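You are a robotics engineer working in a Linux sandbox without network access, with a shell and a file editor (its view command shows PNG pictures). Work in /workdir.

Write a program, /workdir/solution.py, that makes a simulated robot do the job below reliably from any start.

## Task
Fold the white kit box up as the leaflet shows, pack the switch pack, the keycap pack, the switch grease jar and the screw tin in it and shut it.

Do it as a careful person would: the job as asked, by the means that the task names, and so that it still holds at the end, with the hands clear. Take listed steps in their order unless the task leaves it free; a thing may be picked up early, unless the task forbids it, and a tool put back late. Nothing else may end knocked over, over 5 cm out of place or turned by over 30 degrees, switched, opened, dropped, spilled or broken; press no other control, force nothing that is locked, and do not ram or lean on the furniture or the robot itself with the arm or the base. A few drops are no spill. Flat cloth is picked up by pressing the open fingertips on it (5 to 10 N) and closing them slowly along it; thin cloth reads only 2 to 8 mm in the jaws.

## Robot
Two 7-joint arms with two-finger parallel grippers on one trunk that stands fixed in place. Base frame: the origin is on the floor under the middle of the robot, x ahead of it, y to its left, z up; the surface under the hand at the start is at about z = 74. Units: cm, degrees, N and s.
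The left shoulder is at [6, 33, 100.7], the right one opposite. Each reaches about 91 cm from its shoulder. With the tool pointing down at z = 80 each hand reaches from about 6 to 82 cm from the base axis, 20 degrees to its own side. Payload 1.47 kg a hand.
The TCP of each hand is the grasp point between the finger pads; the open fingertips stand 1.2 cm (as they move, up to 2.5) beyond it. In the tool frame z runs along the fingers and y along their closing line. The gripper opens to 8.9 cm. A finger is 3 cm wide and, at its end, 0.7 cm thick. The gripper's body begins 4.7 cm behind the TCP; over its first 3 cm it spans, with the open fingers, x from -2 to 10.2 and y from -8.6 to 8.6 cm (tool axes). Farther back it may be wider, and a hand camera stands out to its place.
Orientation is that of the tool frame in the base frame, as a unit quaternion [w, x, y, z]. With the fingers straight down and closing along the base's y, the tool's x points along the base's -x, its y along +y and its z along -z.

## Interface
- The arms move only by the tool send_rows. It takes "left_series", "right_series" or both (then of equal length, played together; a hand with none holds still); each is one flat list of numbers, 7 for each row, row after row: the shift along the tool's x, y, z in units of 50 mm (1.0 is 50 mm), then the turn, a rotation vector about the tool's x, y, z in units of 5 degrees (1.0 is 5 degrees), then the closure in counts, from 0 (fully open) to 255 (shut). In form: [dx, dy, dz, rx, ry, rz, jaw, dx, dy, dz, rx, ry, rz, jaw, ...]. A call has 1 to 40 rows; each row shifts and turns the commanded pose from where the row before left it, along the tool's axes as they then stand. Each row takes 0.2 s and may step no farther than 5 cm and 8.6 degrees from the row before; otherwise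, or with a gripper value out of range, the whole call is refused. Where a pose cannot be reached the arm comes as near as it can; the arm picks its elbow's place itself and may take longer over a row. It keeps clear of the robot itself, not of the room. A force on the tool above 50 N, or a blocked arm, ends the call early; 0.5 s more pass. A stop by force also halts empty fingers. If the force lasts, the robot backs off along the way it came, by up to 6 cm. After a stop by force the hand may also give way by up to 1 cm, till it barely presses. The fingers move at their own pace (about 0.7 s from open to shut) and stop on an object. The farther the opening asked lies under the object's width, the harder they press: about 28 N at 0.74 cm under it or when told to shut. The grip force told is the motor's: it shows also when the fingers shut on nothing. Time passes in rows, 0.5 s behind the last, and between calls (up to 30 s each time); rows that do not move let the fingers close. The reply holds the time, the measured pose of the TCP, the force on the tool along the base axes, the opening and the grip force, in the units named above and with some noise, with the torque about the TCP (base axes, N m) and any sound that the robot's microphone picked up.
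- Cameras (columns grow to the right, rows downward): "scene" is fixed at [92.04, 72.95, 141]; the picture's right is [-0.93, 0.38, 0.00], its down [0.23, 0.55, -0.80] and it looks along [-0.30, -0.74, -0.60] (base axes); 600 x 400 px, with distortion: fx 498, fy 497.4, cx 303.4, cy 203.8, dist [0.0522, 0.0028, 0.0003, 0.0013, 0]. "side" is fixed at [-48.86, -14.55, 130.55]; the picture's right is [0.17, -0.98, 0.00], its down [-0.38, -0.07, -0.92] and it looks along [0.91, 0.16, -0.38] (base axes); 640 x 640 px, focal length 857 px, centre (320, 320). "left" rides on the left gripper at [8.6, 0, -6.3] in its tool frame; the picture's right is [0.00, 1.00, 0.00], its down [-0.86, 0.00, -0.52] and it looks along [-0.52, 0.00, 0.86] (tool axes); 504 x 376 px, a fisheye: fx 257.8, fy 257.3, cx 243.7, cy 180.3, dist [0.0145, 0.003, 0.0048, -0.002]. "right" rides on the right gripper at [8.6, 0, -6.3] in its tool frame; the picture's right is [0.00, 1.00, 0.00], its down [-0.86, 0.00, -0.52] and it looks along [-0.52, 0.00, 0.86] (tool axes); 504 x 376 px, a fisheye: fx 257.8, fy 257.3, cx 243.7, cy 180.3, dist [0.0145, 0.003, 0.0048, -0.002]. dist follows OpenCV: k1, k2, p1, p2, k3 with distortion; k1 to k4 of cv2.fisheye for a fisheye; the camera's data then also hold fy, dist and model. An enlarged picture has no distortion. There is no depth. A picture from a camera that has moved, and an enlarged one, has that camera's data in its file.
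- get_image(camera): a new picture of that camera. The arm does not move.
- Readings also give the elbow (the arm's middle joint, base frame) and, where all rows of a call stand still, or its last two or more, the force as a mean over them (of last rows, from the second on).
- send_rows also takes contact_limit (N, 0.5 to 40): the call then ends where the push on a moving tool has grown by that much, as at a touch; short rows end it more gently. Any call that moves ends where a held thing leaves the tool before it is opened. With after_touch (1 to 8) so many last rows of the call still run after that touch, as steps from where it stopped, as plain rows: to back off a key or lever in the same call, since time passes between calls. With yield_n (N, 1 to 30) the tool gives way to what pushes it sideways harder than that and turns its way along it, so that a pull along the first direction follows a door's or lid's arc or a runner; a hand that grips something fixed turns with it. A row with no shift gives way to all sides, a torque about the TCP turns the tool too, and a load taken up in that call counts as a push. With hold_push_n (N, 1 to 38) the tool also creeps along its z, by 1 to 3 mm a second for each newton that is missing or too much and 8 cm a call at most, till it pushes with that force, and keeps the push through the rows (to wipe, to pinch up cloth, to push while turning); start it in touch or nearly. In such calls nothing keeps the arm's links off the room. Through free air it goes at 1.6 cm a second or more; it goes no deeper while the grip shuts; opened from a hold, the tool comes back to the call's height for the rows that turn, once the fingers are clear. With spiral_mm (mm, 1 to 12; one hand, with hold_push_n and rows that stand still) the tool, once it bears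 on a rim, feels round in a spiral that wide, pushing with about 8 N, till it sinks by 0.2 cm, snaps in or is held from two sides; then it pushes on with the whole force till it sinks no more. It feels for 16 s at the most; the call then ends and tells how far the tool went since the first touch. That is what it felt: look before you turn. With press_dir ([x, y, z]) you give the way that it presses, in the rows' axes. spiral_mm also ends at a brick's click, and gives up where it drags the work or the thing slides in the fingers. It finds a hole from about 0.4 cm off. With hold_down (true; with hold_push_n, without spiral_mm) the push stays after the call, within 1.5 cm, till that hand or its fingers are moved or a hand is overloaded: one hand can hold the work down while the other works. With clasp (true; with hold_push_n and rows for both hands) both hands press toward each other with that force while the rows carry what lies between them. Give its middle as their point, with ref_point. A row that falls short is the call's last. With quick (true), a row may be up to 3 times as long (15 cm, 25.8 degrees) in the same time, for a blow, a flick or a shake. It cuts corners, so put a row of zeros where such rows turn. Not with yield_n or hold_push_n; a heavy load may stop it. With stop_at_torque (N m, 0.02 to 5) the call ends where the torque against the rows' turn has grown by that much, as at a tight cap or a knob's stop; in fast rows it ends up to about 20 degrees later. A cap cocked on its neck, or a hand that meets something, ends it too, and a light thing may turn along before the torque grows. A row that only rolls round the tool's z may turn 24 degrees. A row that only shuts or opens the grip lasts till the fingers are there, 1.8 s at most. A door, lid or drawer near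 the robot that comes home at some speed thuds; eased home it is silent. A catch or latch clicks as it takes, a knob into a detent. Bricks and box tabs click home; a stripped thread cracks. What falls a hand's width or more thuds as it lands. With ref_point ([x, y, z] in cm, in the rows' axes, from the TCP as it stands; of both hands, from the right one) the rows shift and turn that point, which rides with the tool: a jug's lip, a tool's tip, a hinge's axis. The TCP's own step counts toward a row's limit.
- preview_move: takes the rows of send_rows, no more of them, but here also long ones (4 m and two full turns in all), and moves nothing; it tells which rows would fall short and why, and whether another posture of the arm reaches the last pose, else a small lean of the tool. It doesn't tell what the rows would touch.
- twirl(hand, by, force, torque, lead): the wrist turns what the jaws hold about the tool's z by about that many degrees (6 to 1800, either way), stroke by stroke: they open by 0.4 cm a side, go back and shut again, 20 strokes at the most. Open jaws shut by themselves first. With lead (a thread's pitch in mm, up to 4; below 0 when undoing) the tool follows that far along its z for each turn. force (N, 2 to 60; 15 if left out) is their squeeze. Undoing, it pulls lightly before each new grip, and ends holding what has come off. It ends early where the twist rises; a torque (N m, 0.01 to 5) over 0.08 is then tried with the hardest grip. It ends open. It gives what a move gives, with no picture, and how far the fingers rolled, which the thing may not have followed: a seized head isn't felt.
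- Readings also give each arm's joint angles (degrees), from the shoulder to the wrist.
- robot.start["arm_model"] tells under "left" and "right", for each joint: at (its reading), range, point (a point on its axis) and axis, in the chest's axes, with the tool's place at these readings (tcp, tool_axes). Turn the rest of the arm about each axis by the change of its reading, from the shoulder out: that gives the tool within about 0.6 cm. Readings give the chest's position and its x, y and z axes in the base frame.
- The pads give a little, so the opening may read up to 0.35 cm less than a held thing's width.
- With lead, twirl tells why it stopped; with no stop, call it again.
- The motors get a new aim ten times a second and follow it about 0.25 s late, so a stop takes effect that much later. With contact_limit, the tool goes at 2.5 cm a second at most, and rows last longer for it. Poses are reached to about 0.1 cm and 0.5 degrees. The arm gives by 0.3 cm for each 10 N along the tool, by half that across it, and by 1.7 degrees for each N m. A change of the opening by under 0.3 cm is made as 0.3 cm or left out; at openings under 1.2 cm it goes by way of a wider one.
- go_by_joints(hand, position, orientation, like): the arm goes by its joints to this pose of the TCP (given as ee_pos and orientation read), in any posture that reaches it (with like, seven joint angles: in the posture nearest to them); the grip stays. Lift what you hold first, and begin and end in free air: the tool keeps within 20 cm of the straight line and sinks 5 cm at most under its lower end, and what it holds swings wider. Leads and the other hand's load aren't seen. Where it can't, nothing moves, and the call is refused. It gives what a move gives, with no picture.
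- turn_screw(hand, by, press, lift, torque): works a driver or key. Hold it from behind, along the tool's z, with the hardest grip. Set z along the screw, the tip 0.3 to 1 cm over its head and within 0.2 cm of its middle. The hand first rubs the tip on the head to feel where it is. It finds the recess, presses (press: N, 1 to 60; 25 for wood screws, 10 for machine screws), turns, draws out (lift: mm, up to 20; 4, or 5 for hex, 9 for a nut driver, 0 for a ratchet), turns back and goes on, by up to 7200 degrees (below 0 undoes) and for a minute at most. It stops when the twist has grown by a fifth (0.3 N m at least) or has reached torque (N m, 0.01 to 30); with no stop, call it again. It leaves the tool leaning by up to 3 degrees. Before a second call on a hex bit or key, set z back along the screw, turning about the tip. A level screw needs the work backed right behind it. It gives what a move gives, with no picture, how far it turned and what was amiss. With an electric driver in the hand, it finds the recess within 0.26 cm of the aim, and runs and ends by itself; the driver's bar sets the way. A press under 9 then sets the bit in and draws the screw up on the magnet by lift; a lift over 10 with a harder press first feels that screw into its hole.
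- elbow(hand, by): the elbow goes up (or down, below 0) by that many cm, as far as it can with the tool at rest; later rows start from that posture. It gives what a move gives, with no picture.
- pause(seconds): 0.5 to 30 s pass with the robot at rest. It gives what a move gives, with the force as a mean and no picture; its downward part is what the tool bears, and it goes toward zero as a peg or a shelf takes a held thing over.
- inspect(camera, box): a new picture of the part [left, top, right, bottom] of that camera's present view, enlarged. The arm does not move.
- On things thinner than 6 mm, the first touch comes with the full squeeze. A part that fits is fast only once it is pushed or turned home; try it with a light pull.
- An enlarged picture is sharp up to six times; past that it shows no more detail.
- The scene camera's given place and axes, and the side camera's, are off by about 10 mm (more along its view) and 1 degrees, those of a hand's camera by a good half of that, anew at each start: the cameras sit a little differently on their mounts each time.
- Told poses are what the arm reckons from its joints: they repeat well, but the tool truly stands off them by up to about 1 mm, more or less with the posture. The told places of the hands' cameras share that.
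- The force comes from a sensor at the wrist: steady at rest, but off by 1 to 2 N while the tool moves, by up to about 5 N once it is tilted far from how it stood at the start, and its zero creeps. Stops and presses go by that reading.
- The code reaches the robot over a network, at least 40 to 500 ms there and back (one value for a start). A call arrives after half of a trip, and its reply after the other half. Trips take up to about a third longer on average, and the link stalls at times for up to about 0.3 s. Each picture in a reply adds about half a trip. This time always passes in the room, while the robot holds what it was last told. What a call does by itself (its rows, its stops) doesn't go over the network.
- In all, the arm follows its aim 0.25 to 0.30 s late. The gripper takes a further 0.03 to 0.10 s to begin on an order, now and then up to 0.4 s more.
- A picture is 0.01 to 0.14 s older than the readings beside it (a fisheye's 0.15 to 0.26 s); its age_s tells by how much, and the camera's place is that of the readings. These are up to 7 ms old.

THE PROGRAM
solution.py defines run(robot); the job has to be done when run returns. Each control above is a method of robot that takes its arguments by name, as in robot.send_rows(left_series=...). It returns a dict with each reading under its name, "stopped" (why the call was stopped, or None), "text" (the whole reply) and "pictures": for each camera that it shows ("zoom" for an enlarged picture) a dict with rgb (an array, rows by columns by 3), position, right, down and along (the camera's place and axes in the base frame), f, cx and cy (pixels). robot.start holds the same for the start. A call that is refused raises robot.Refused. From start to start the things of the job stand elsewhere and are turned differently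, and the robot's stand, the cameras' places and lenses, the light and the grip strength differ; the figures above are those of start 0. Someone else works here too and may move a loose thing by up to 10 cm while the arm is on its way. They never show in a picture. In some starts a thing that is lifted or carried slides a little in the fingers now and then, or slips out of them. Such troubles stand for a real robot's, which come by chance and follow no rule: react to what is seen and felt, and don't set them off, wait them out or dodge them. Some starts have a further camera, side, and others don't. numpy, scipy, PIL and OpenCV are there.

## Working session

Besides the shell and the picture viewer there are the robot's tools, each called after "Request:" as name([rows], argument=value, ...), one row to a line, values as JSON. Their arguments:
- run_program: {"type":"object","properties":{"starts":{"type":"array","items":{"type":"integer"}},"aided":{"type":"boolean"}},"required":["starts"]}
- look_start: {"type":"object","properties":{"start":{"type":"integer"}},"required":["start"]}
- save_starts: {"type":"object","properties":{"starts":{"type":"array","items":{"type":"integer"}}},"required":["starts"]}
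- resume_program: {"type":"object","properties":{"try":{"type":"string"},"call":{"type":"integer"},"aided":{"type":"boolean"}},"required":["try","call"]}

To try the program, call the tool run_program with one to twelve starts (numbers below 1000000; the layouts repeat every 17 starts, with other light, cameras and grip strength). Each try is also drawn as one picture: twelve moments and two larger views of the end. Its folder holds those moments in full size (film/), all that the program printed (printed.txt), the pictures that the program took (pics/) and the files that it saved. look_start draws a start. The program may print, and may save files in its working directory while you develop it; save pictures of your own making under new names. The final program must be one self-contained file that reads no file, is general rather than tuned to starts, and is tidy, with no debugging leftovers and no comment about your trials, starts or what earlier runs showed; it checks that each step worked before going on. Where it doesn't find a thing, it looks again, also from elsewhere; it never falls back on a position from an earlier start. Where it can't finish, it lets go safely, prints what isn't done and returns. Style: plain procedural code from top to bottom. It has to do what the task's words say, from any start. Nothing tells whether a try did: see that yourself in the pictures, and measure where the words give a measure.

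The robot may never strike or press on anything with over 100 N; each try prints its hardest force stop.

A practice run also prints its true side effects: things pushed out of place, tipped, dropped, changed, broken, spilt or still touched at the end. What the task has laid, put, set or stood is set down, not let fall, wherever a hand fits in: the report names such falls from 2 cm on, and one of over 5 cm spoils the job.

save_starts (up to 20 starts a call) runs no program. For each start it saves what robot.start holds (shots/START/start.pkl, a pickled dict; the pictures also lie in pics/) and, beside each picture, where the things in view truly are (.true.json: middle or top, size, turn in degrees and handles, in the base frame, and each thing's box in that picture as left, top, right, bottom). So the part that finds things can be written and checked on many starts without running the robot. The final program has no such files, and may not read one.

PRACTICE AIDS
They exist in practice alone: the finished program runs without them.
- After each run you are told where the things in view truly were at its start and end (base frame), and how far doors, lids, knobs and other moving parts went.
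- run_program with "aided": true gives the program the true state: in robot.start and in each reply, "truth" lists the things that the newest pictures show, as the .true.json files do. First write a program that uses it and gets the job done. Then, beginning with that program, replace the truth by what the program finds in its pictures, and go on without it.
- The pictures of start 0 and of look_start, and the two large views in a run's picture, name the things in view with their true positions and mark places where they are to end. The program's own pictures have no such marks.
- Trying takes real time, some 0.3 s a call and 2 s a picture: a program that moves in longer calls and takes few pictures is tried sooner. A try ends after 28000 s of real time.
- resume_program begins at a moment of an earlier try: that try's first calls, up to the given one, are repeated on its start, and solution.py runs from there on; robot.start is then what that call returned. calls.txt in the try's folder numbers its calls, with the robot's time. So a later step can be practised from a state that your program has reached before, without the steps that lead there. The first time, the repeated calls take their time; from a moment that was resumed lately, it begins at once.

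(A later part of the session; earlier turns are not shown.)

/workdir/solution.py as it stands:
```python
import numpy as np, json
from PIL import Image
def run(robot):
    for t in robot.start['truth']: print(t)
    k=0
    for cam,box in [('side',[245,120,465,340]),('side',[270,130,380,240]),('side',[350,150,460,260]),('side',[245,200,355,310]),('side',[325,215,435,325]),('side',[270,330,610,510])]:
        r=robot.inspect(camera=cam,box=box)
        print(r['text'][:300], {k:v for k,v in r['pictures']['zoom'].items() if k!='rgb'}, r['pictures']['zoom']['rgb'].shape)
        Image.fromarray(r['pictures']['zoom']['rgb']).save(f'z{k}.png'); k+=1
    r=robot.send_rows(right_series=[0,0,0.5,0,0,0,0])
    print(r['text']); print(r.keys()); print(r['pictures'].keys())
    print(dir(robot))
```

```bash
cd /workdir; ls -R runs/002_start0 | head -50; head -c 5000 runs/002_start0/printed.txt; cat runs/002_start0/calls.txt
```

```text
runs/002_start0:
calls.txt
film
film.png
pics
printed.txt
solution.py
z0.png
z1.png
z2.png
z3.png
z4.png
z5.png

runs/002_start0/film:
00_0s.png
01_0s.png
02_0s.png
03_0s.png
04_0s.png
05_0s.png
06_3s.png
07_3s.png
08_3s.png
09_3s.png
10_3s.png
11_3s.png

runs/002_start0/pics:
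000_left.json
000_left.png
000_right.json
000_right.png
000_scene.json
000_scene.png
000_side.json
000_side.png
001_zoom.json
001_zoom.png
002_zoom.json
002_zoom.png
003_zoom.json
003_zoom.png
004_zoom.json
004_zoom.png
005_zoom.json
005_zoom.png
006_zoom.json
006_zoom.png
{'name': 'white kit box', 'centre': [52.8, -9.9, 74.1], 'size': [20.3, 12.3, 0.3], 'yaw': -123.0, 'tilt': 0, 'foot_top_z': [74.0, 74.3]}
{'name': 'switch pack', 'centre': [75.5, 6.0, 74.9], 'size': [6.6, 3.6, 1.9], 'yaw': 62.0, 'tilt': 0, 'foot_top_z': [74.0, 75.9]}
{'name': 'white kit box inside', 'top': [53.0, -10.0, 74.3], 'size': [17.6, 8.6], 'yaw': -123.0}
{'name': 'keycap pack', 'centre': [67.8, 19.0, 74.8], 'size': [6.2, 4.2, 1.6], 'yaw': 1.0, 'tilt': 0, 'foot_top_z': [74.0, 75.6]}
{'name': 'switch grease jar', 'centre': [58.3, 11.6, 75.0], 'size': [3.2, 3.2, 2.0], 'yaw': -107.0, 'tilt': 0, 'foot_top_z': [74.0, 76.0]}
{'name': 'screw tin', 'centre': [72.2, 11.8, 74.8], 'size': [3.8, 3.8, 1.7], 'yaw': -147.0, 'tilt': 0, 'foot_top_z': [74.0, 75.7]}
{'name': 'white kit box right side', 'centre': [46.0, -20.5, 74.1], 'moves': 'turns', 'axis': [-0.84, 0.54, 0.0], 'pivot': [47.4, -18.5, 74.1], 'now': 0.0, 'shut_open': [90.0, 0.0]}
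{'name': 'white kit box right front ear', 'centre': [38.7, -15.8, 74.1], 'handles': [[37.0, -14.2, 74.1]], 'moves': 'turns', 'axis': [0.54, 0.84, 0.0], 'pivot': [41.1, -17.4, 74.1], 'now': -0.0, 'shut_open': [90.0, 0.0]}
{'name': 'white kit box right back ear', 'centre': [53.2, -25.1, 74.1], 'handles': [[55.2, -25.9, 74.1]], 'moves': 'turns', 'axis': [-0.54, -0.84, 0.0], 'pivot': [50.9, -23.7, 74.1], 'now': 0.0, 'shut_open': [90.0, 0.0]}
{'name': 'white kit box front wall', 'centre': [45.6, -5.3, 74.1], 'moves': 'turns', 'axis': [0.54, 0.84, 0.0], 'pivot': [47.6, -6.6, 74.1], 'now': -0.0, 'shut_open': [90.0, 0.0]}
{'name': 'white kit box wall top', 'centre': [43.3, -3.8, 74.1], 'moves': 'turns', 'axis': [0.54, 0.84, 0.0], 'pivot': [43.6, -4.0, 74.1], 'now': -0.0, 'shut_open': [90.0, 0.0]}
{'name': 'white kit box inner wall', 'centre': [41.0, -2.4, 74.1], 'handles': [[39.7, -1.6, 74.1]], 'moves': 'turns', 'axis': [0.54, 0.84, 0.0], 'pivot': [43.0, -3.7, 74.1], 'now': -0.0, 'shut_open': [90.0, 0.0]}
{'name': 'white kit box back wall', 'centre': [60.0, -14.6, 74.1], 'moves': 'turns', 'axis': [-0.54, -0.84, 0.0], 'pivot': [58.0, -13.3, 74.1], 'now': -0.0, 'shut_open': [90.0, 0.0]}
{'name': 'white kit box left front ear', 'centre': [52.2, 5.3, 74.1], 'handles': [[49.8, 5.7, 74.1]], 'moves': 'turns', 'axis': [0.54, 0.84, 0.0], 'pivot': [54.7, 3.8, 74.1], 'now': -0.0, 'shut_open': [90.0, 0.0]}
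{'name': 'white kit box right lid wing', 'centre': [60.9, -28.7, 74.1], 'handles': [[61.1, -30.5, 74.1]], 'moves': 'turns', 'axis': [-0.84, 0.54, 0.0], 'pivot': [61.6, -27.1, 74.1], 'now': 0.0, 'shut_open': [90.0, 0.0]}
{'name': 'white kit box lid', 'centre': [66.8, -18.9, 74.1], 'moves': 'turns', 'axis': [-0.54, -0.84, 0.0], 'pivot': [62.1, -15.9, 74.1], 'now': -0.0, 'shut_open': [90.0, 0.0]}
2.91 times; it has an f, cx and cy of its own {'position': array([-48.86, -14.55, 130.55]), 'right': array([ 0.1734, -0.9849,  0.    ]), 'down': array([-0.3773, -0.0664, -0.9237]), 'along': array([ 0.9097,  0.1602, -0.3831]), 'f': 2492.2, 'cx': 218.2, 'cy': 581.8, 'age_s': 0.101} (640, 640, 3)
5.82 times; it has an f, cx and cy of its own {'position': array([-48.86, -14.55, 130.55]), 'right': array([ 0.1734, -0.9849,  0.    ]), 'down': array([-0.3773, -0.0664, -0.9237]), 'along': array([ 0.9097,  0.1602, -0.3831]), 'f': 4984.4, 'cx': 290.9, 'cy': 1105.5, 'age_s': 0.104} (640, 640, 3)
5.82 times; it has an f, cx and cy of its own {'position': array([-48.86, -14.55, 130.55]), 'right': array([ 0.1734, -0.9849,  0.    ]), 'down': array([-0.3773, -0.0664, -0.9237]), 'along': array([ 0.9097,  0.1602, -0.3831]), 'f': 4984.4, 'cx': -174.5, 'cy': 989.1, 'age_s': 0.118} (640, 640, 3)
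5.82 times; it has an f, cx and cy of its own {'position': array([-48.86, -14.55, 130.55]), 'right': array([ 0.1734, -0.9849,  0.    ]), 'down': array([-0.3773, -0.0664, -0.9237]), 'along': array([ 0.9097,  0.1602, -0.3831]), 'f': 4984.4, 'cx': 436.4, 'cy': 698.2, 'age_s': 0.065} (640, 640, 3)
5.82 times; it has an f, cx and cy of its own {'position': array([-48.86, -14.55, 130.55]), 'right': array([ 0.1734, -0.9849,  0.    ]), 'down': array([-0.3773, -0.0664, -0.9237]), 'along': array([ 0.9097,  0.1602, -0.3831]), 'f': 4984.4, 'cx': -29.1, 'cy': 610.9, 'age_s': 0.099} (640, 640, 3)
1.88 times; it has an f, cx and cy of its own {'position': array([-48.86, -14.55, 130.55]), 'right': array([ 0.1734, -0.9849,  0.    ]), 'down': array([-0.3773, -0.0664, -0.9237]), 'along': array([ 0.9097,  0.1602, -0.3831]), 'f': 1612.6, 'cx': 94.1, 'cy': 131.8, 'age_s': 0.112} (640, 640, 3)
time_s: 2.5
left_ee_pos: [43.26, 16.48, 103.29]
left_orientation: [0.0, -0.001, 1.0, 0.0]
left_ft_force: [-0.1, -0.1, 0.1]
left_torque: [0.01, -0.02, 0.0]
left_grip_width: 8.89
left_gripper_force: 0.0
left_joint angles: [51.0, -15.2, -24.1, 120.4, -6.4, 73.6, -150.4]
left_elbow: [5.69, 36.71, 130.2]
right_ee_pos: [42.22, -18.91, 98.1]
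right_orientation: [-0.001, 0.001, 1.0, -0.001]
right_ft_force: [-0.3, 0.3, -0.1]
right_torque: [-0.05, -0.04, 0.01]
right_grip_width: 8.891 0.1 s inspect
2 0.3 s inspect
3 0.6 s inspect
4 0.9 s inspect
5 1.2 s inspect
6 1.5 s inspect
7 2.5 s send_rows
```

View /workdir/runs/002_start0/z0.png

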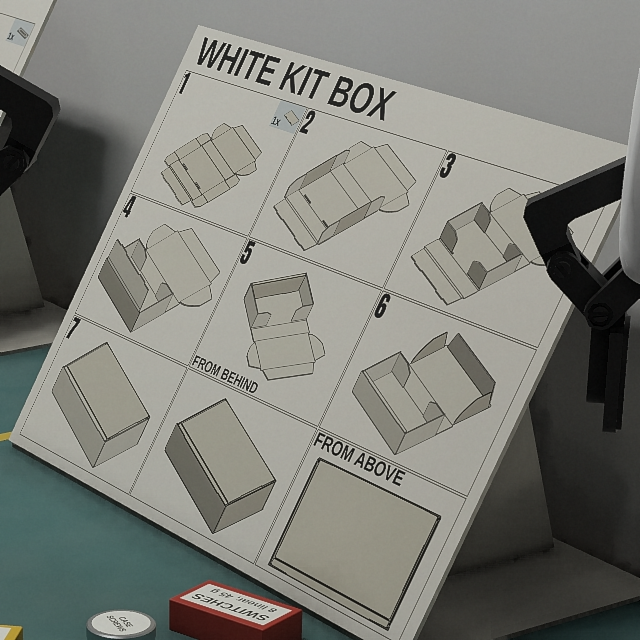

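```bash
cd /workdir; python3 -c "
from PIL import Image
W=Image.new('RGB',(1280,1280))
for k in range(4): W.paste(Image.open(f'runs/002_start0/z{k+1}.png'),(k%2*640,k//2*640))
W.save('dev/m.png')"
```

```text
(no output)
```

View /workdir/dev/m.png

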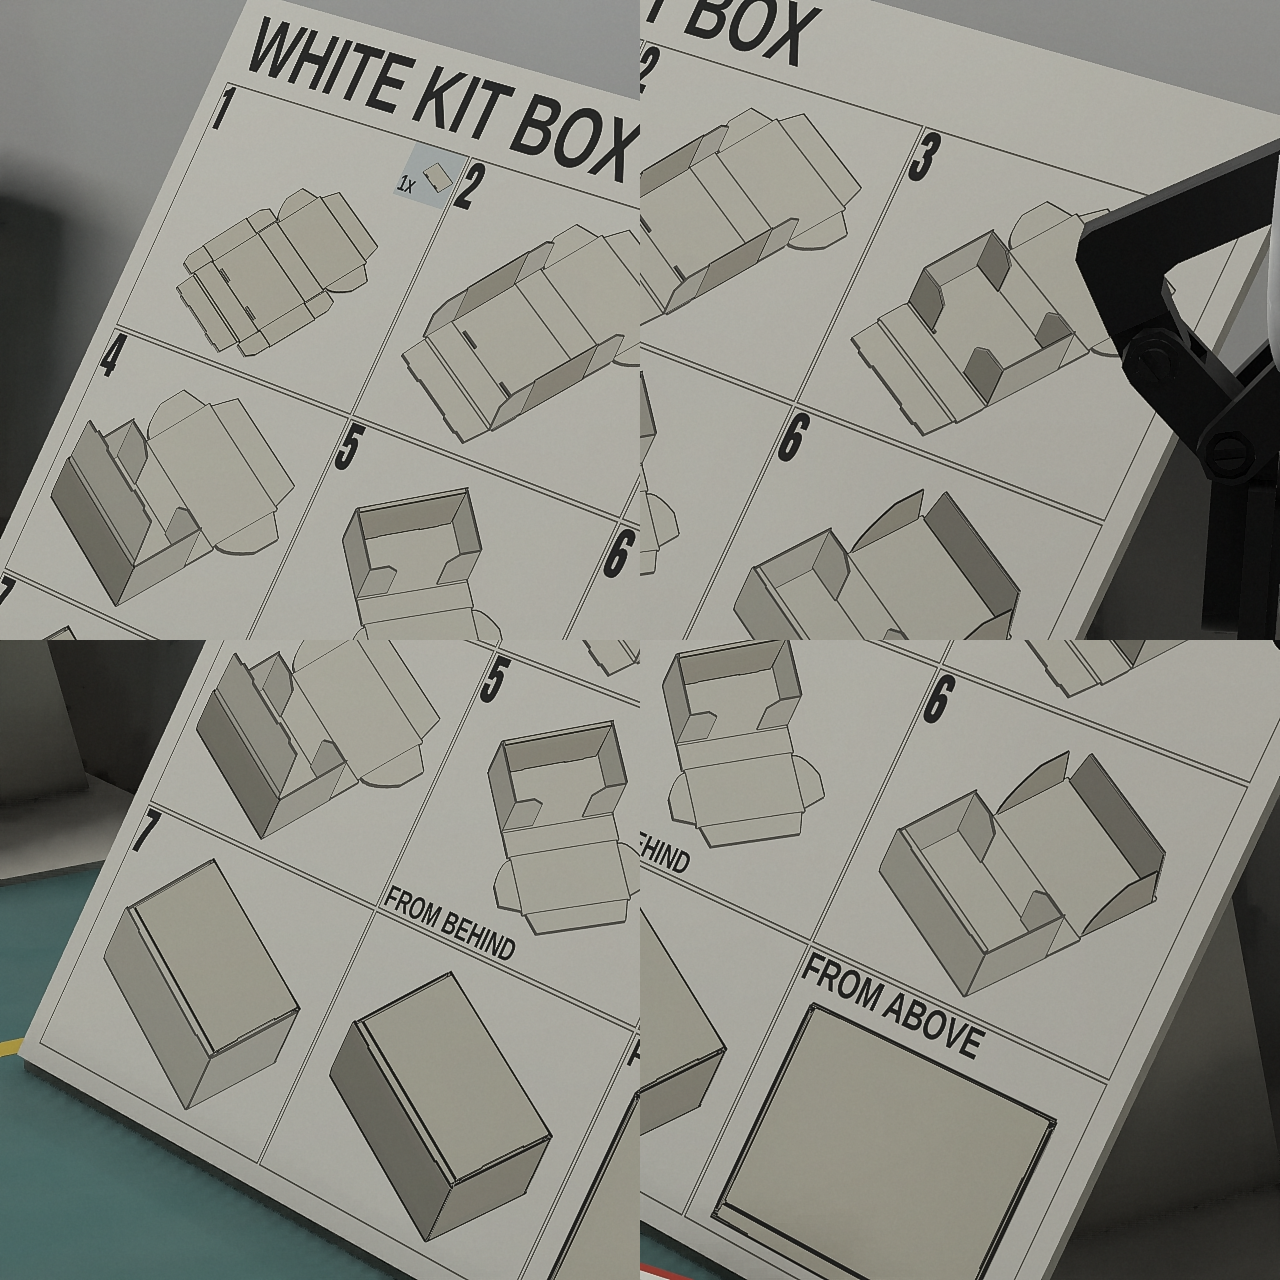

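View /workdir/runs/002_start0/film.png

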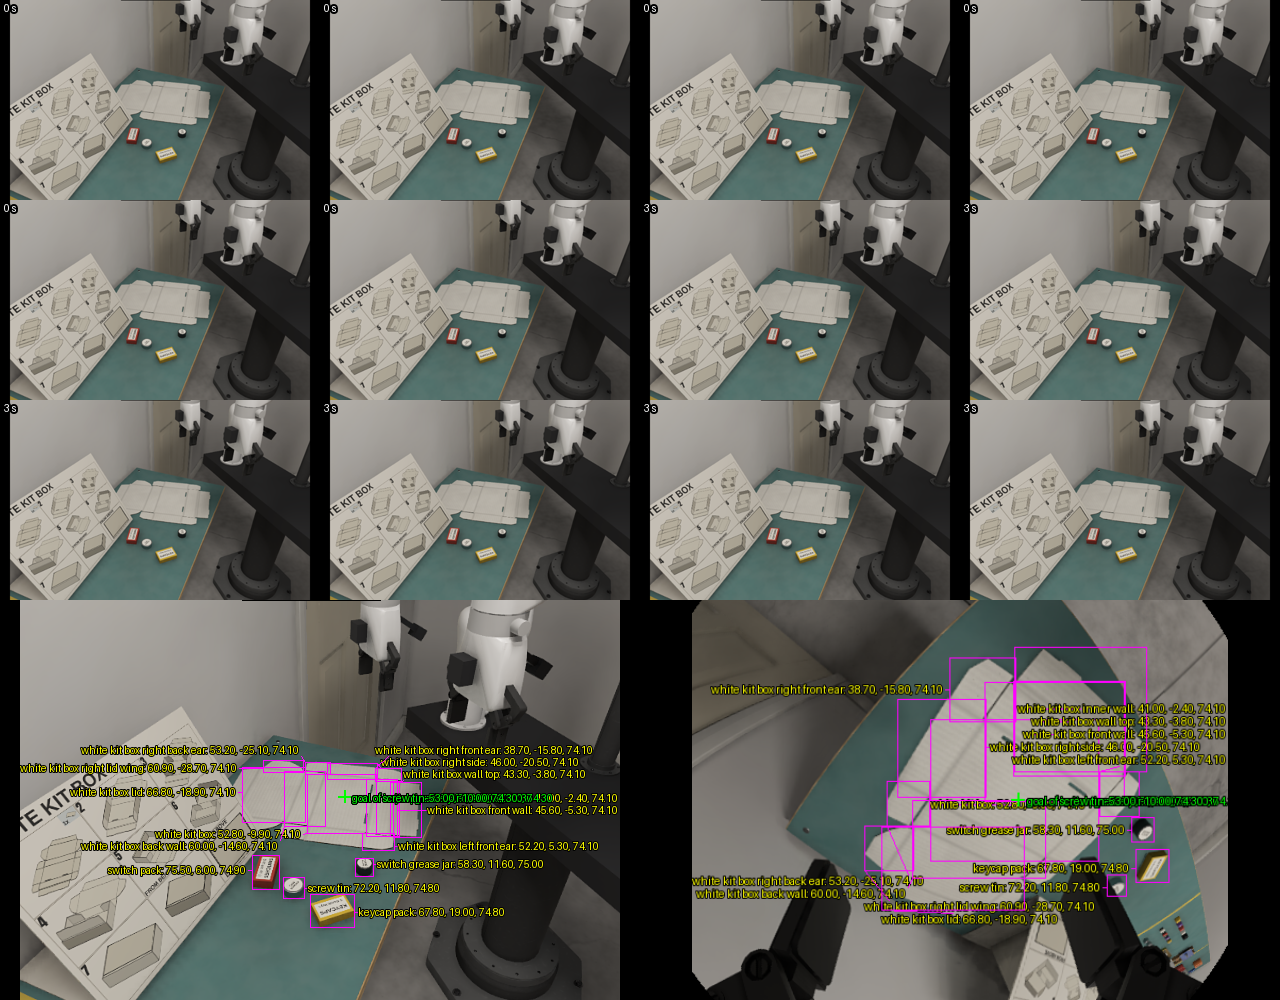

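```bash
cd /workdir; cat > dev/geom.py <<'E'
import pickle,json,glob,numpy as np, collections
D=collections.defaultdict(list)
for i in range(17):
    T={}
    for f in glob.glob(f'shots/{i}/pics/*.true.json'):
        for t in json.load(open(f))['things']: T[t['name']]=t
    b=T['white kit box']; c=np.array(b['centre']); a=np.radians(b['yaw'])
    if 'white kit box lid' in T:
        d=np.array(T['white kit box lid']['centre'])-np.array(T.get('white kit box inner wall',b)['centre']); a=np.arctan2(d[1],d[0])-np.pi/2
    R=np.array([[np.cos(a),np.sin(a),0],[-np.sin(a),np.cos(a),0],[0,0,1]])
    for n,t in T.items():
        if 'pivot' in t:
            D[n].append(np.r_[R@(t['centre']-c),R@(t['pivot']-c),R@t['axis'],R@(t['handles'][0]-c) if 'handles' in t else [0,0,0], t['shut_open']])
        if 'leaflet' in n: print(t, R@(t['centre']-c))
    print(i, b['yaw'],[np.round((R@(T[n]['centre']-c))[:2],1).tolist() for n in ['switch pack','keycap pack','switch grease jar','screw tin']])
np.set_printoptions(precision=2,suppress=True,linewidth=200)
for n,v in D.items(): print(n.ljust(35),len(v),np.mean(v,0))
E
python3 dev/geom.py
cat > dev/ortho.py <<'E'
import pickle,json,glob,numpy as np,cv2,sys
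def project(p,P):
    d=P-np.array(p['position']); x=d@np.array(p['right']); y=d@np.array(p['down']); z=d@np.array(p['along'])
    z=np.maximum(z,1e-3); a=x/z;b=y/z
    m=p.get('model'); k=p.get('dist')
    if m=='fisheye':
        r=np.hypot(a,b)+1e-9; t=np.arctan(r); td=t*(1+k[0]*t**2+k[1]*t**4+k[2]*t**6+k[3]*t**8); a=a*td/r;b=b*td/r
    elif m=='radial':
        r2=a*a+b*b; s=1+k[0]*r2+k[1]*r2**2+k[4]*r2**3
        a,b=a*s+2*k[2]*a*b+k[3]*(r2+2*a*a), b*s+k[2]*(r2+2*b*b)+2*k[3]*a*b
    return np.stack([p['f']*a+p['cx'],p.get('fy',p['f'])*b+p['cy']],-1)
def ortho(p,c,yaw,ur,vr,s,z):
    a=np.radians(yaw); u,v=np.meshgrid(np.arange(ur[0],ur[1],1/s),np.arange(vr[1],vr[0],-1/s))
    P=np.stack([c[0]+u*np.cos(a)-v*np.sin(a),c[1]+u*np.sin(a)+v*np.cos(a),0*u+z],-1)
    q=project(p,P).astype(np.float32)
    return cv2.remap(p['rgb'],q[...,0],q[...,1],cv2.INTER_CUBIC)
if __name__=='__main__':
    ims=[]
    for i in range(17):
        s=pickle.load(open(f'shots/{i}/start.pkl','rb'))
        b=json.load(open(f'shots/{i}/pics/000_right.true.json'))['things'][0]
        o=ortho(s['pictures']['right'],b['centre'],b['yaw'],(-45,35),(-30,45),4,74.2)
        cv2.putText(o,str(i),(5,20),0,.7,(255,0,0),2)
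        a=np.radians(b['yaw']); 
        ims.append(o)
    ims.append(ims[0]*0)
    W=np.vstack([np.hstack(ims[k*6:k*6+6]) for k in range(3)])
    cv2.imwrite('dev/m.png',W[...,::-1])
E
python3 dev/ortho.py
```

```text
0 -123.0 [[-25.6, 10.6], [-32.4, -2.9], [-21.1, -7.0], [-28.7, 4.7]]
1 -135.0 [[-31.8, 0.4], [-21.5, -8.6], [-41.2, 0.6], [-21.6, 4.8]]
2 -138.0 [[-24.2, -5.7], [-31.5, 2.2], [-21.1, 2.1], [-33.9, -8.9]]
3 -137.0 [[-19.0, -6.8], [-27.4, -3.8], [-14.9, -16.6], [-26.8, -13.4]]
4 -138.0 [[-24.0, 0.3], [-37.1, -13.2], [-27.4, -8.8], [-36.4, -4.1]]
5 -116.0 [[-20.9, 4.9], [-45.8, 7.5], [-31.6, 10.6], [-26.3, -1.4]]
6 -146.0 [[-21.6, 1.3], [-29.5, -11.2], [-22.2, -7.7], [-38.0, -2.9]]
7 -136.0 [[-20.5, 3.5], [-27.9, 0.3], [-36.7, 2.6], [-44.7, 3.6]]
8 -149.0 [[-20.2, -3.6], [-39.3, -6.7], [-23.3, -16.4], [-26.9, -9.8]]
9 -141.0 [[-23.3, 3.1], [-42.0, 2.6], [-30.3, -10.9], [-37.1, -7.2]]
10 -124.0 [[-40.2, 13.1], [-34.0, 0.2], [-24.2, 5.1], [-20.8, 12.5]]
11 -139.0 [[-20.6, -3.7], [-28.7, -10.9], [-19.1, -10.0], [-16.9, -16.2]]
12 -112.0 [[-41.7, 16.0], [-22.5, 17.9], [-27.3, 11.8], [-22.6, 4.6]]
{'name': 'kit box leaflet', 'centre': [68.5, 20.9, 87.3], 'size': [42.0, 19.3, 26.5], 'yaw': -89.0, 'tilt': 0, 'foot_top_z': [74.0, 100.5], 'box': [55, 177, 372, 367]} [-33.7998771   31.75166622  13.2       ]
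13 -80.0 [[-25.7, -2.0], [-22.8, 7.4], [-38.2, 17.6], [-21.1, 13.8]]
14 -135.0 [[-29.5, -8.8], [-35.6, 0.2], [-22.1, -1.8], [-37.4, -10.7]]
15 -157.0 [[-29.9, -21.1], [-31.8, -6.6], [-24.3, -6.0], [-44.4, -13.0]]
16 -132.0 [[-21.9, 2.0], [-31.6, -3.0], [-38.3, -0.9], [-22.3, -7.9]]
white kit box right side            17 [12.59  0.01  0.   10.16  0.01  0.    0.   -1.    0.    0.    0.    0.   90.    0.  ]
white kit box right front ear       16 [ 12.58  -8.73   0.    12.65  -5.81   0.    -1.    -0.     0.    12.14 -11.02   0.01  90.     0.  ]
white kit box right back ear        17 [12.56  8.53  0.   12.64  5.84  0.    1.    0.    0.   12.15 10.58  0.   90.    0.  ]
white kit box front wall            16 [ 0.02 -8.58  0.    0.02 -6.16  0.   -1.   -0.    0.    0.    0.    0.   90.    0.  ]
white kit box wall top              14 [  0.02 -11.31   0.     0.03 -10.94   0.    -1.    -0.     0.     0.     0.     0.    90.     0.  ]
white kit box inner wall            13 [  0.03 -13.99   0.     0.04 -11.63   0.    -1.    -0.     0.     0.03 -15.55   0.    90.     0.  ]
white kit box back wall             17 [ 0.02  8.58  0.    0.03  6.15  0.    1.    0.    0.    0.    0.    0.   90.    0.  ]
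white kit box left front ear        11 [-12.52  -8.76   0.   -12.59  -5.82   0.    -1.    -0.     0.   -11.53 -11.03   0.    90.     0.  ]
white kit box right lid wing        15 [11.46 16.91  0.    9.71 16.63  0.    0.   -1.    0.   12.91 18.04  0.   90.    0.  ]
white kit box lid                   11 [ 0.02 16.62  0.    0.01 10.98  0.    1.    0.    0.    0.    0.    0.   90.    0.  ]
white kit box lid flap              5 [-0.   24.23  0.   -0.   22.27  0.    1.    0.    0.   -0.01 25.45  0.   90.    0.  ]
white kit box left back ear         5 [-12.56   8.48   0.   -12.61   5.78   0.     1.     0.     0.   -11.55  10.55   0.    90.     0.  ]
white kit box left lid wing         3 [-11.48  16.87   0.    -9.71  16.6    0.    -0.     1.     0.   -12.91  17.99   0.    90.     0.  ]
white kit box left side             9 [-12.56  -0.01   0.   -10.12  -0.01   0.     0.     1.     0.     0.     0.     0.    90.     0.  ]
```

View /workdir/dev/m.png

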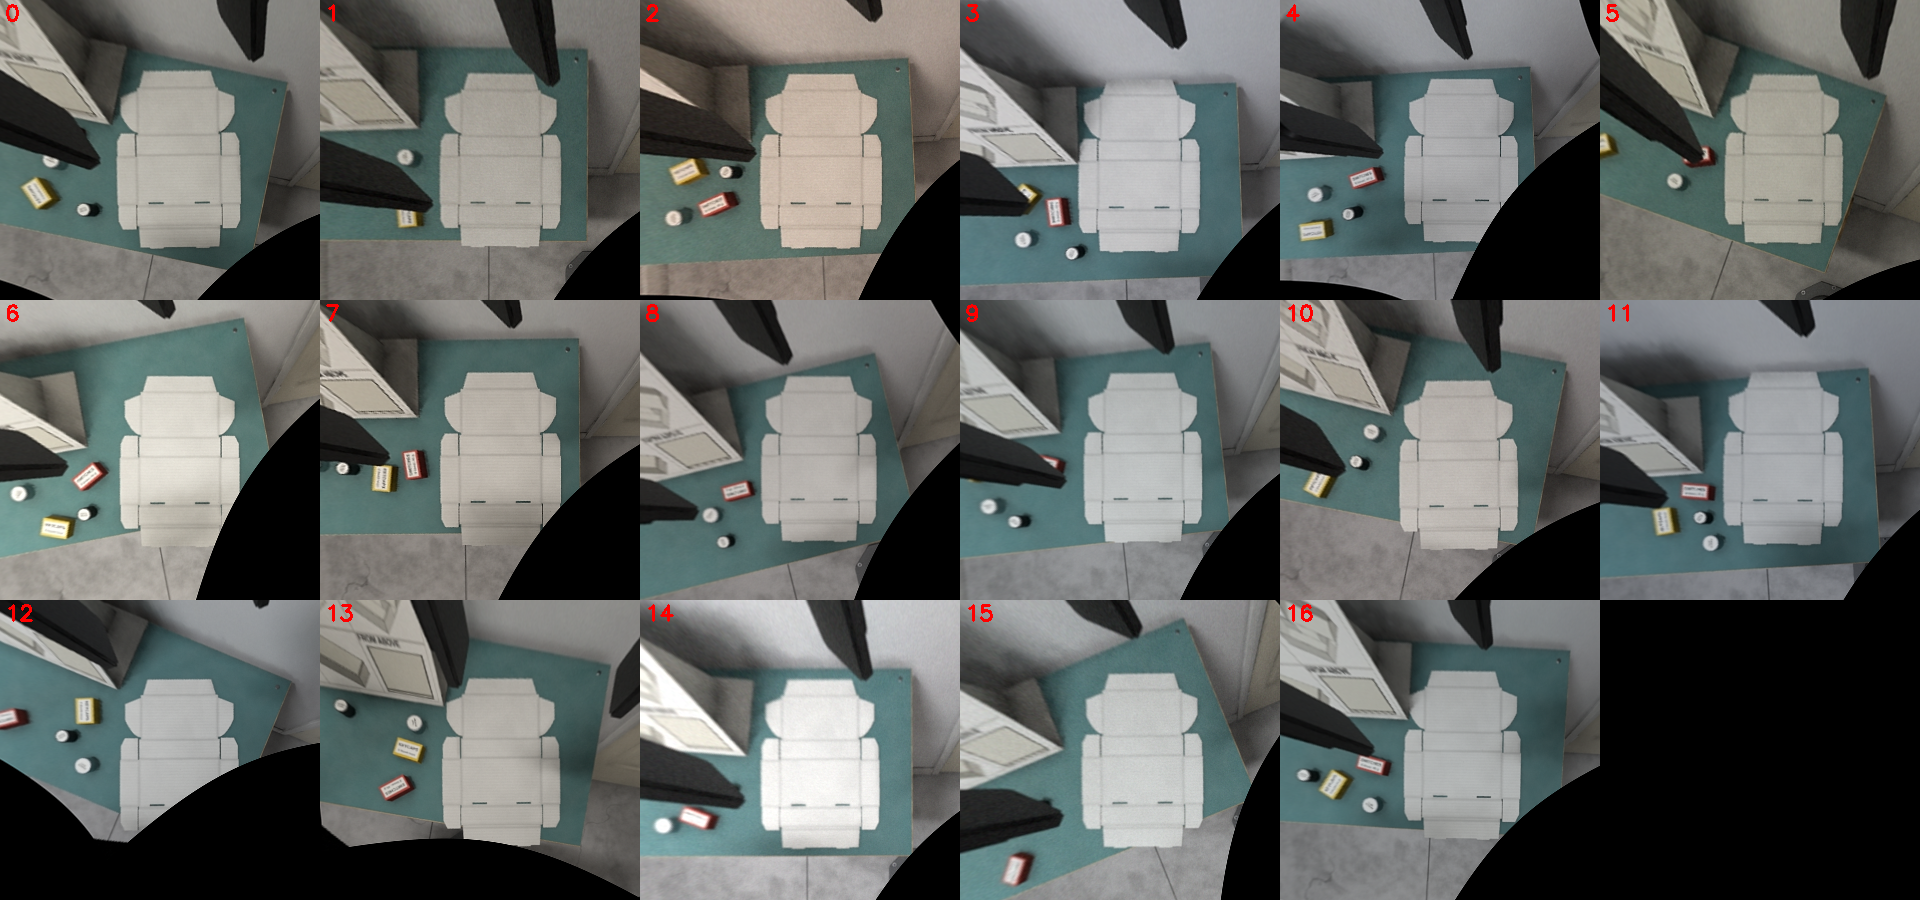

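```bash
cd /workdir; cat > dev/lib.py <<'E'
import numpy as np, json, cv2, time
from PIL import Image
from scipy.spatial.transform import Rotation as Rot
np.set_printoptions(precision=2,suppress=True,linewidth=200)
class S: pass
G=S()
def unit(v):
    v=np.array(v,float); return v/np.linalg.norm(v)
def meas(h):
    q=G.r[h+'_orientation']; return np.array(G.r[h+'_ee_pos'],float), Rot.from_quat([q[1],q[2],q[3],q[0]]).as_matrix()
def init(robot,jaw=None):
    G.robot=robot; G.r=robot.start; G.cmd={h:meas(h) for h in ('left','right')}; G.n=0
    G.jaw={h:(0 if G.r[h+'_grip_width']>8.7 else 255) for h in ('left','right')}
    if jaw: G.jaw.update(jaw)
    G.T={}; tr(G.r)
def tr(r):
    for t in r.get('truth',[]) or []: G.T[t['name'].replace('white kit box ','')]=t
def setbox(c=None,yaw=None):
    b=G.T.get('white kit box')
    G.c=np.array([*(c if c is not None else b['centre'])[:2],74.0]); a=np.radians(yaw if yaw is not None else b['yaw'])
    G.B=np.array([[np.cos(a),-np.sin(a),0],[np.sin(a),np.cos(a),0],[0,0,1]])
def angles(r=None):
    r=r or G.r
    return ' '.join(f"{''.join(w[0] for w in t['name'][14:].split())}={t['now']:.0f}" for t in r.get('truth',[]) if 'now' in t)
def ori(z,x):
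    z=unit(z); x=np.array(x,float); x=unit(x-z*(x@z)); return np.stack([x,np.cross(z,x),z],1)
def bp(p,z,x,off=(0,0,2.5)):
    "box-frame pose: tool point off at p, fingers along z, camera toward x"
    R=G.B@ori(z,x); return G.c+G.B@np.array(p,float)-R@np.array(off,float),R
def tip(h,off=(0,0,2.5)):
    p,R=meas(h); return G.B.T@(p+R@np.array(off,float)-G.c)
def force(h): return G.B.T@np.array(G.r[h+'_ft_force'])
def rows_for(h,poses,step,dstep):
    p,R=G.cmd[h]; out=[]; jaw=G.jaw[h]
    for w in poses:
        p2,R2=w[0],w[1]; j=w[2] if len(w)>2 else jaw
        rv=Rot.from_matrix(R.T@R2).as_rotvec()
        n=max(1,int(np.ceil(np.linalg.norm(p2-p)/step-1e-6)),int(np.ceil(np.degrees(np.linalg.norm(rv))/dstep-1e-6)))
        for k in range(1,n+1): out.append((p+(p2-p)*k/n,R@Rot.from_rotvec(rv*k/n).as_matrix(),j))
        p,R,jaw=p2,R2,j
    return out
def go(left=None,right=None,step=4.0,dstep=8.0,**kw):
    P={h:rows_for(h,v if isinstance(v,list) else [v],step,dstep) for h,v in (('left',left),('right',right)) if v is not None}
    n=max(len(v) for v in P.values())
    for v in P.values(): v+= [v[-1]]*(n-len(v))
    for a in range(0,n,40):
        args={}
        for h,v in P.items():
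            p,R=G.cmd[h]; s=[]
            for p2,R2,j in v[a:a+40]:
                s+=[*(R.T@(p2-p)/5),*(np.degrees(Rot.from_matrix(R.T@R2).as_rotvec())/5),j]; p,R=p2,R2; G.jaw[h]=j
            G.cmd[h]=(p,R); args[h+'_series']=[float(x) for x in s]
        G.r=G.robot.send_rows(**args,**kw); tr(G.r)
        extra=[l for l in G.r['text'].split('\n') if not l.startswith(('time_s','left_','right_','chest','left joints','right joints'))]
        if extra: print('   >>',extra)
        if G.r['stopped'] or 'hold_push_n' in kw or 'yield_n' in kw:
            for h in P: G.cmd[h]=meas(h)
            if G.r['stopped']: break
    return G.r
def jaw(h,j,n=1):
    return go(**{h:[(*G.cmd[h],j)]*n})
def joints(h,pose,like=None):
    q=Rot.from_matrix(pose[1]).as_quat(); kw={} if like is None else dict(like=list(like))
    G.r=G.robot.go_by_joints(hand=h,position=[float(x) for x in pose[0]],orientation=[float(x) for x in (q[3],q[0],q[1],q[2])],**kw); G.cmd[h]=pose
def snap(cam,name=None,at=None,size=None):
    if at is None: r=G.robot.get_image(camera=cam); p=r['pictures'][cam]
    else:
        c=G.cams[cam]; d=G.c+G.B@np.array(at,float)-np.array(c['position']); z=d@np.array(c['along'])
        x=c['cx']+c['f']*(d@np.array(c['right']))/z; y=c['cy']+c['f']*(d@np.array(c['down']))/z; s=c['f']*size/2/z
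        H,W=c['shape']; r=G.robot.inspect(camera=cam,box=[int(max(0,x-s)),int(max(0,y-s*H/W)),int(min(W,x+s)),int(min(H,y+s*H/W))]); p=r['pictures']['zoom']
    tr(r); G.n+=1
    im=p['rgb'].copy(); cv2.putText(im,f'{G.n} {name or ""}',(5,18),0,.6,(255,0,0),2)
    Image.fromarray(im).save(f's{G.n:02d}.png'); print('snap',G.n,name,angles(r)); return p
def st(h,tag=''):
    p,R=meas(h); print(tag,h,'t',G.r['time_s'],'tip',tip(h),'err',G.B.T@(p-G.cmd[h][0]),'F',force(h),'w',G.r[h+'_grip_width'],angles())
G.cams={'scene':dict(position=[92.04,72.95,141.0],right=[-0.9259,0.3778,0.0],down=[0.2262,0.5545,-0.8009],along=[-0.3025,-0.7415,-0.5988],f=498.0,cx=303.4,cy=203.8,shape=(400,600)),
 'side':dict(position=[-48.86,-14.55,130.55],right=[0.1734,-0.9849,0.0],down=[-0.3773,-0.0664,-0.9237],along=[0.9097,0.1602,-0.3831],f=856.7,cx=320.0,cy=320.0,shape=(640,640))}
E
cat > dev/mk.sh <<'E'
#!/bin/bash
cat /workdir/dev/lib.py - > /workdir/solution.py
E
cat > dev/mont.py <<'E'
import sys,glob,os
from PIL import Image
run=sorted(glob.glob('/workdir/runs/*'))[-1] if len(sys.argv)<2 or sys.argv[1]=='-' else glob.glob(f'/workdir/runs/{sys.argv[1]}*')[0]
fs=sorted(glob.glob(run+'/s[0-9]*.png'))
cols=int(sys.argv[2]) if len(sys.argv)>2 else 3
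w=int(sys.argv[3]) if len(sys.argv)>3 else 500
if len(sys.argv)>4: fs=[fs[int(k)-1] for k in sys.argv[4].split(',')]
ims=[Image.open(f) for f in fs]; ims=[i.resize((w,int(i.height*w/i.width)),Image.LANCZOS) for i in ims]
rows=[ims[k:k+cols] for k in range(0,len(ims),cols)]
W=Image.new('RGB',(w*cols,sum(max(i.height for i in r) for r in rows) or 1)); y=0
for r in rows:
    for k,i in enumerate(r): W.paste(i,(k*w,y))
    y+=max(i.height for i in r)
W.save('/workdir/dev/m.png'); print(run)
E
chmod +x dev/mk.sh; dev/mk.sh <<'E'
def run(robot):
    init(robot); setbox()
    # blank from above
    for v in (-5,16):
        go(right=bp((0,v,22),(0,0.517,-0.856),(0,1,0),off=(8.6,0,-6.3))[0:1]+(G.B@ori((0,-0.517,-0.856),(0,-1,0)),)) if 0 else None
    for v in (-5,15):
        go(right=bp((0,v,22),(0,-0.517,-0.856),(0,-1,0),off=(8.6,0,-6.3)))
        st('right'); snap('right')
    # gripper seen from the side camera
    Rd=np.diag([-1.,1,-1])
    go(right=(np.array([45,-12,90.]),Rd))
    at=G.B.T@(np.array([45,-12,97.])-G.c)
    snap('side','open',at,26); jaw('right',255); snap('side','shut',at,26)
    at2=G.B.T@(np.array([45,-12,90.])-G.c)
    snap('side','shut',at2,13)
    go(right=(np.array([45,-12,90.]),Rot.from_euler('z',-90,degrees=True).as_matrix()@Rd)); st('right')
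    snap('side','shut',at,26);snap('side','shut',at2,13)
    # touch the table and the card
    for p in ((20,0),(0,0)):
        go(right=bp((*p,1.5),(0,0,-1),(0,-1,0)))
        go(right=bp((*p,-1),(0,0,-1),(0,-1,0)),step=0.15,contact_limit=3); st('right','touch'); print(G.r['stopped'])
        for k in range(3):
            go(right=[(G.cmd['right'][0]-[0,0,.1],G.cmd['right'][1])]*3); st('right','down')
        for k in range(6):
            go(right=[(G.cmd['right'][0]+[0,0,.1],G.cmd['right'][1])]*3); st('right','up')
        go(right=bp((*p,2),(0,0,-1),(0,-1,0))); st('right')
E
```

```text
(no output)
```

Request:
run_program(starts=[0], aided=true)

```text
start 0: the program ran to its end; ended at 45 s after 36 calls; force stops 0; side effects: none; picture: runs/003_start0/film.png
truly, at the start (base frame, cm): white kit box middle [52.8, -9.9, 74.1], turned -123.0 degrees; switch pack middle [75.5, 6.0, 74.9], turned 62.0 degrees; white kit box inside top [53.0, -10.0, 74.3], turned -123.0 degrees; keycap pack middle [67.8, 19.0, 74.8], turned 1.0 degrees; switch grease jar middle [58.3, 11.6, 75.0], turned -107.0 degrees; screw tin middle [72.2, 11.8, 74.8], turned -147.0 degrees; white kit box right side middle [46.0, -20.5, 74.1], turned to 0.0 degrees (shut 90.0, open 0.0); white kit box right front ear middle [38.7, -15.8, 74.1], turned to -0.0 degrees (shut 90.0, open 0.0); white kit box right back ear middle [53.2, -25.1, 74.1], turned to 0.0 degrees (shut 90.0, open 0.0); white kit box front wall middle [45.6, -5.3, 74.1], turned to -0.0 degrees (shut 90.0, open 0.0); white kit box wall top middle [43.3, -3.8, 74.1], turned to -0.0 degrees (shut 90.0, open 0.0); white kit box inner wall middle [41.0, -2.4, 74.1], turned to -0.0 degrees (shut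 90.0, open 0.0); white kit box back wall middle [60.0, -14.6, 74.1], turned to -0.0 degrees (shut 90.0, open 0.0); white kit box left front ear middle [52.2, 5.3, 74.1], turned to -0.0 degrees (shut 90.0, open 0.0); white kit box right lid wing middle [60.9, -28.7, 74.1], turned to 0.0 degrees (shut 90.0, open 0.0); white kit box lid middle [66.8, -18.9, 74.1], turned to -0.0 degrees (shut 90.0, open 0.0)
truly, at the end (base frame, cm): white kit box middle [52.8, -9.9, 74.1], turned -123.0 degrees; switch pack middle [75.5, 6.0, 74.9], turned 62.0 degrees; white kit box inside top [53.0, -10.0, 74.3], turned -123.0 degrees; keycap pack middle [67.8, 19.0, 74.8], turned 1.0 degrees; switch grease jar middle [58.3, 11.6, 75.0], turned -107.0 degrees; screw tin middle [72.2, 11.8, 74.8], turned -147.0 degrees; white kit box front wall middle [45.6, -5.3, 74.2], turned to 0.0 degrees (shut 90.0, open 0.0); white kit box back wall middle [60.0, -14.6, 74.2], turned to 0.0 degrees (shut 90.0, open 0.0); white kit box wall top middle [43.3, -3.8, 74.2], turned to -0.0 degrees (shut 90.0, open 0.0); white kit box left side middle [59.6, 0.6, 74.2], turned to 0.0 degrees (shut 90.0, open 0.0); white kit box right side middle [46.0, -20.5, 74.2], turned to 0.0 degrees (shut 90.0, open 0.0); white kit box inner wall middle [41.0, -2.4, 74.2], turned to -0.0 degrees (shut 90.0, open 0.0); white kit box left back ear middle [66.8, -4.0, 74.2], turned to 0.0 degrees (shut 90.0, open 0.0); white kit box right back ear middle [53.2, -25.1, 74.2], turned to 0.0 degrees (shut 90.0, open 0.0); white kit box left front ear middle [52.2, 5.3, 74.2], turned to 0.0 degrees (shut 90.0, open 0.0); white kit box right front ear middle [38.7, -15.8, 74.2], turned to 0.0 degrees (shut 90.0, open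 0.0)
truly, parts that move: white kit box right side turns from 90 (shut) to 0 (open) degrees: 0 at the start, 0 to 0 on the way, 0 at the end; white kit box right front ear turns from 90 (shut) to 0 (open) degrees: -0 at the start, -0 to -0 on the way, 0 at the end; white kit box right back ear turns from 90 (shut) to 0 (open) degrees: 0 at the start, 0 to 0 on the way, 0 at the end; white kit box front wall turns from 90 (shut) to 0 (open) degrees: -0 at the start, -0 to -0 on the way, 0 at the end; white kit box wall top turns from 90 (shut) to 0 (open) degrees: -0 at the start, -0 to -0 on the way, -0 at the end; white kit box inner wall turns from 90 (shut) to 0 (open) degrees: -0 at the start, -0 to -0 on the way, -0 at the end; white kit box back wall turns from 90 (shut) to 0 (open) degrees: -0 at the start, -0 to -0 on the way, 0 at the end; white kit box left front ear turns from 90 (shut) to 0 (open) degrees: -0 at the start, -0 to -0 on the way, 0 at the end
0.0 rs=0 rfe=-0 rbe=0 rlw=0 fw=-0 bw=-0 wt=-0 iw=-0 l=-0 lf=0
   >> ['stops so far: 1']
 right t 28.9 tip [19.95 -0.02  2.  ] err [-0.05 -0.03  0.  ] F [-0.14  0.03  0.3 ] w 0.0 rs=0 rfe=-0 rbe=0 rlw=0 fw=-0 bw=-0 wt=-0 iw=-0 l=-0 lf=0
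   >> ['stops so far: 1']
   >> ['stops so far: 1', "stopped in row 11 (right hand): the force on the tool changed by as much as was asked; the commanded pose now lies on the row's line, as far along as the tool got"]
touch right t 33.5 tip [-0.01  0.07  0.23] err [0. 0. 0.] F [ 0.36 -0.    0.7 ] w 0.0 fw=0 bw=0 wt=-0 ls=0 rs=0 iw=-0 lbe=0 rbe=0 lfe=0 rfe=0
stopped in row 11 (right hand): the force on the tool changed by as much as was asked; the commanded pose now lies on the row's line, as far along as the tool got
   >> ['stops so far: 1']
down right t 34.8 tip [-0.02  0.08  0.22] err [-0.01  0.01  0.09] F [ 0.77 -0.45  2.8 ] w 0.0 fw=0 bw=0 wt=-0 ls=0 rs=0 iw=-0 lbe=0 rbe=0 lfe=0 rfe=0
   >> ['stops so far: 1']
down right t 36.0 tip [-0.02  0.08  0.21] err [-0.01  0.01  0.18] F [ 1.65 -1.07  5.1 ] w 0.0 fw=0 bw=0 wt=-0 ls=0 rs=0 iw=-0 lbe=0 rbe=0 lfe=0 rfe=0
   >> ['stops so far: 1']
down right t 37.2 tip [-0.02  0.07  0.21] err [-0.01  0.01  0.28] F [ 2.48 -1.61  7.2 ] w 0.0 fw=0 bw=0 wt=-0 ls=0 rs=0 iw=-0 lbe=0 rbe=0 lfe=0 rfe=0
   >> ['stops so far: 1']
up right t 38.4 tip [-0.02  0.08  0.21] err [-0.01  0.01  0.18] F [ 1.79 -1.1   5.2 ] w 0.0 fw=0 bw=0 wt=-0 ls=0 rs=0 iw=-0 lbe=0 rbe=0 lfe=0 rfe=0
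   >> ['stops so far: 1']
up right t 39.7 tip [-0.02  0.08  0.22] err [-0.01  0.01  0.09] F [ 0.83 -0.54  3.2 ] w 0.0 fw=0 bw=0 wt=-0 ls=0 rs=0 iw=-0 lbe=0 rbe=0 lfe=0 rfe=0
   >> ['stops so far: 1']
up right t 40.9 tip [-0.02  0.08  0.23] err [-0.01  0.01  0.  ] F [-0.05  0.08  0.6 ] w 0.0 fw=0 bw=0 wt=-0 ls=0 rs=0 iw=-0 lbe=0 rbe=0 lfe=0 rfe=0
   >> ['stops so far: 1']
up right t 42.1 tip [-0.01  0.03  0.33] err [-0.   -0.04  0.  ] F [ 0.05 -0.08  0.3 ] w 0.0 fw=0 bw=0 wt=-0 ls=0 rs=0 iw=-0 lbe=0 rbe=0 lfe=0 rfe=0
   >> ['stops so far: 1']
up right t 43.3 tip [-0.02  0.03  0.44] err [-0.01 -0.04  0.01] F [-0.03 -0.14  0.4 ] w 0.0 fw=0 bw=0 wt=-0 ls=0 rs=0 iw=-0 lbe=0 rbe=0 lfe=0 rfe=0
   >> ['stops so far: 1']
up right t 44.5 tip [-0.01  0.05  0.52] err [ 0.   -0.02 -0.01] F [ 0.14 -0.03  0.2 ] w 0.0 fw=0 bw=0 wt=-0 ls=0 rs=0 iw=-0 lbe=0 rbe=0 lfe=0 rfe=0
   >> ['stops so far: 1']
 right t 45.4 tip [0.01 0.   1.96] err [ 0.01 -0.   -0.04] F [-0.2  -0.25  0.  ] w 0.0 fw=0 bw=0 wt=-0 ls=0 rs=0 iw=-0 lbe=0 rbe=0 lfe=0 rfe=0
```

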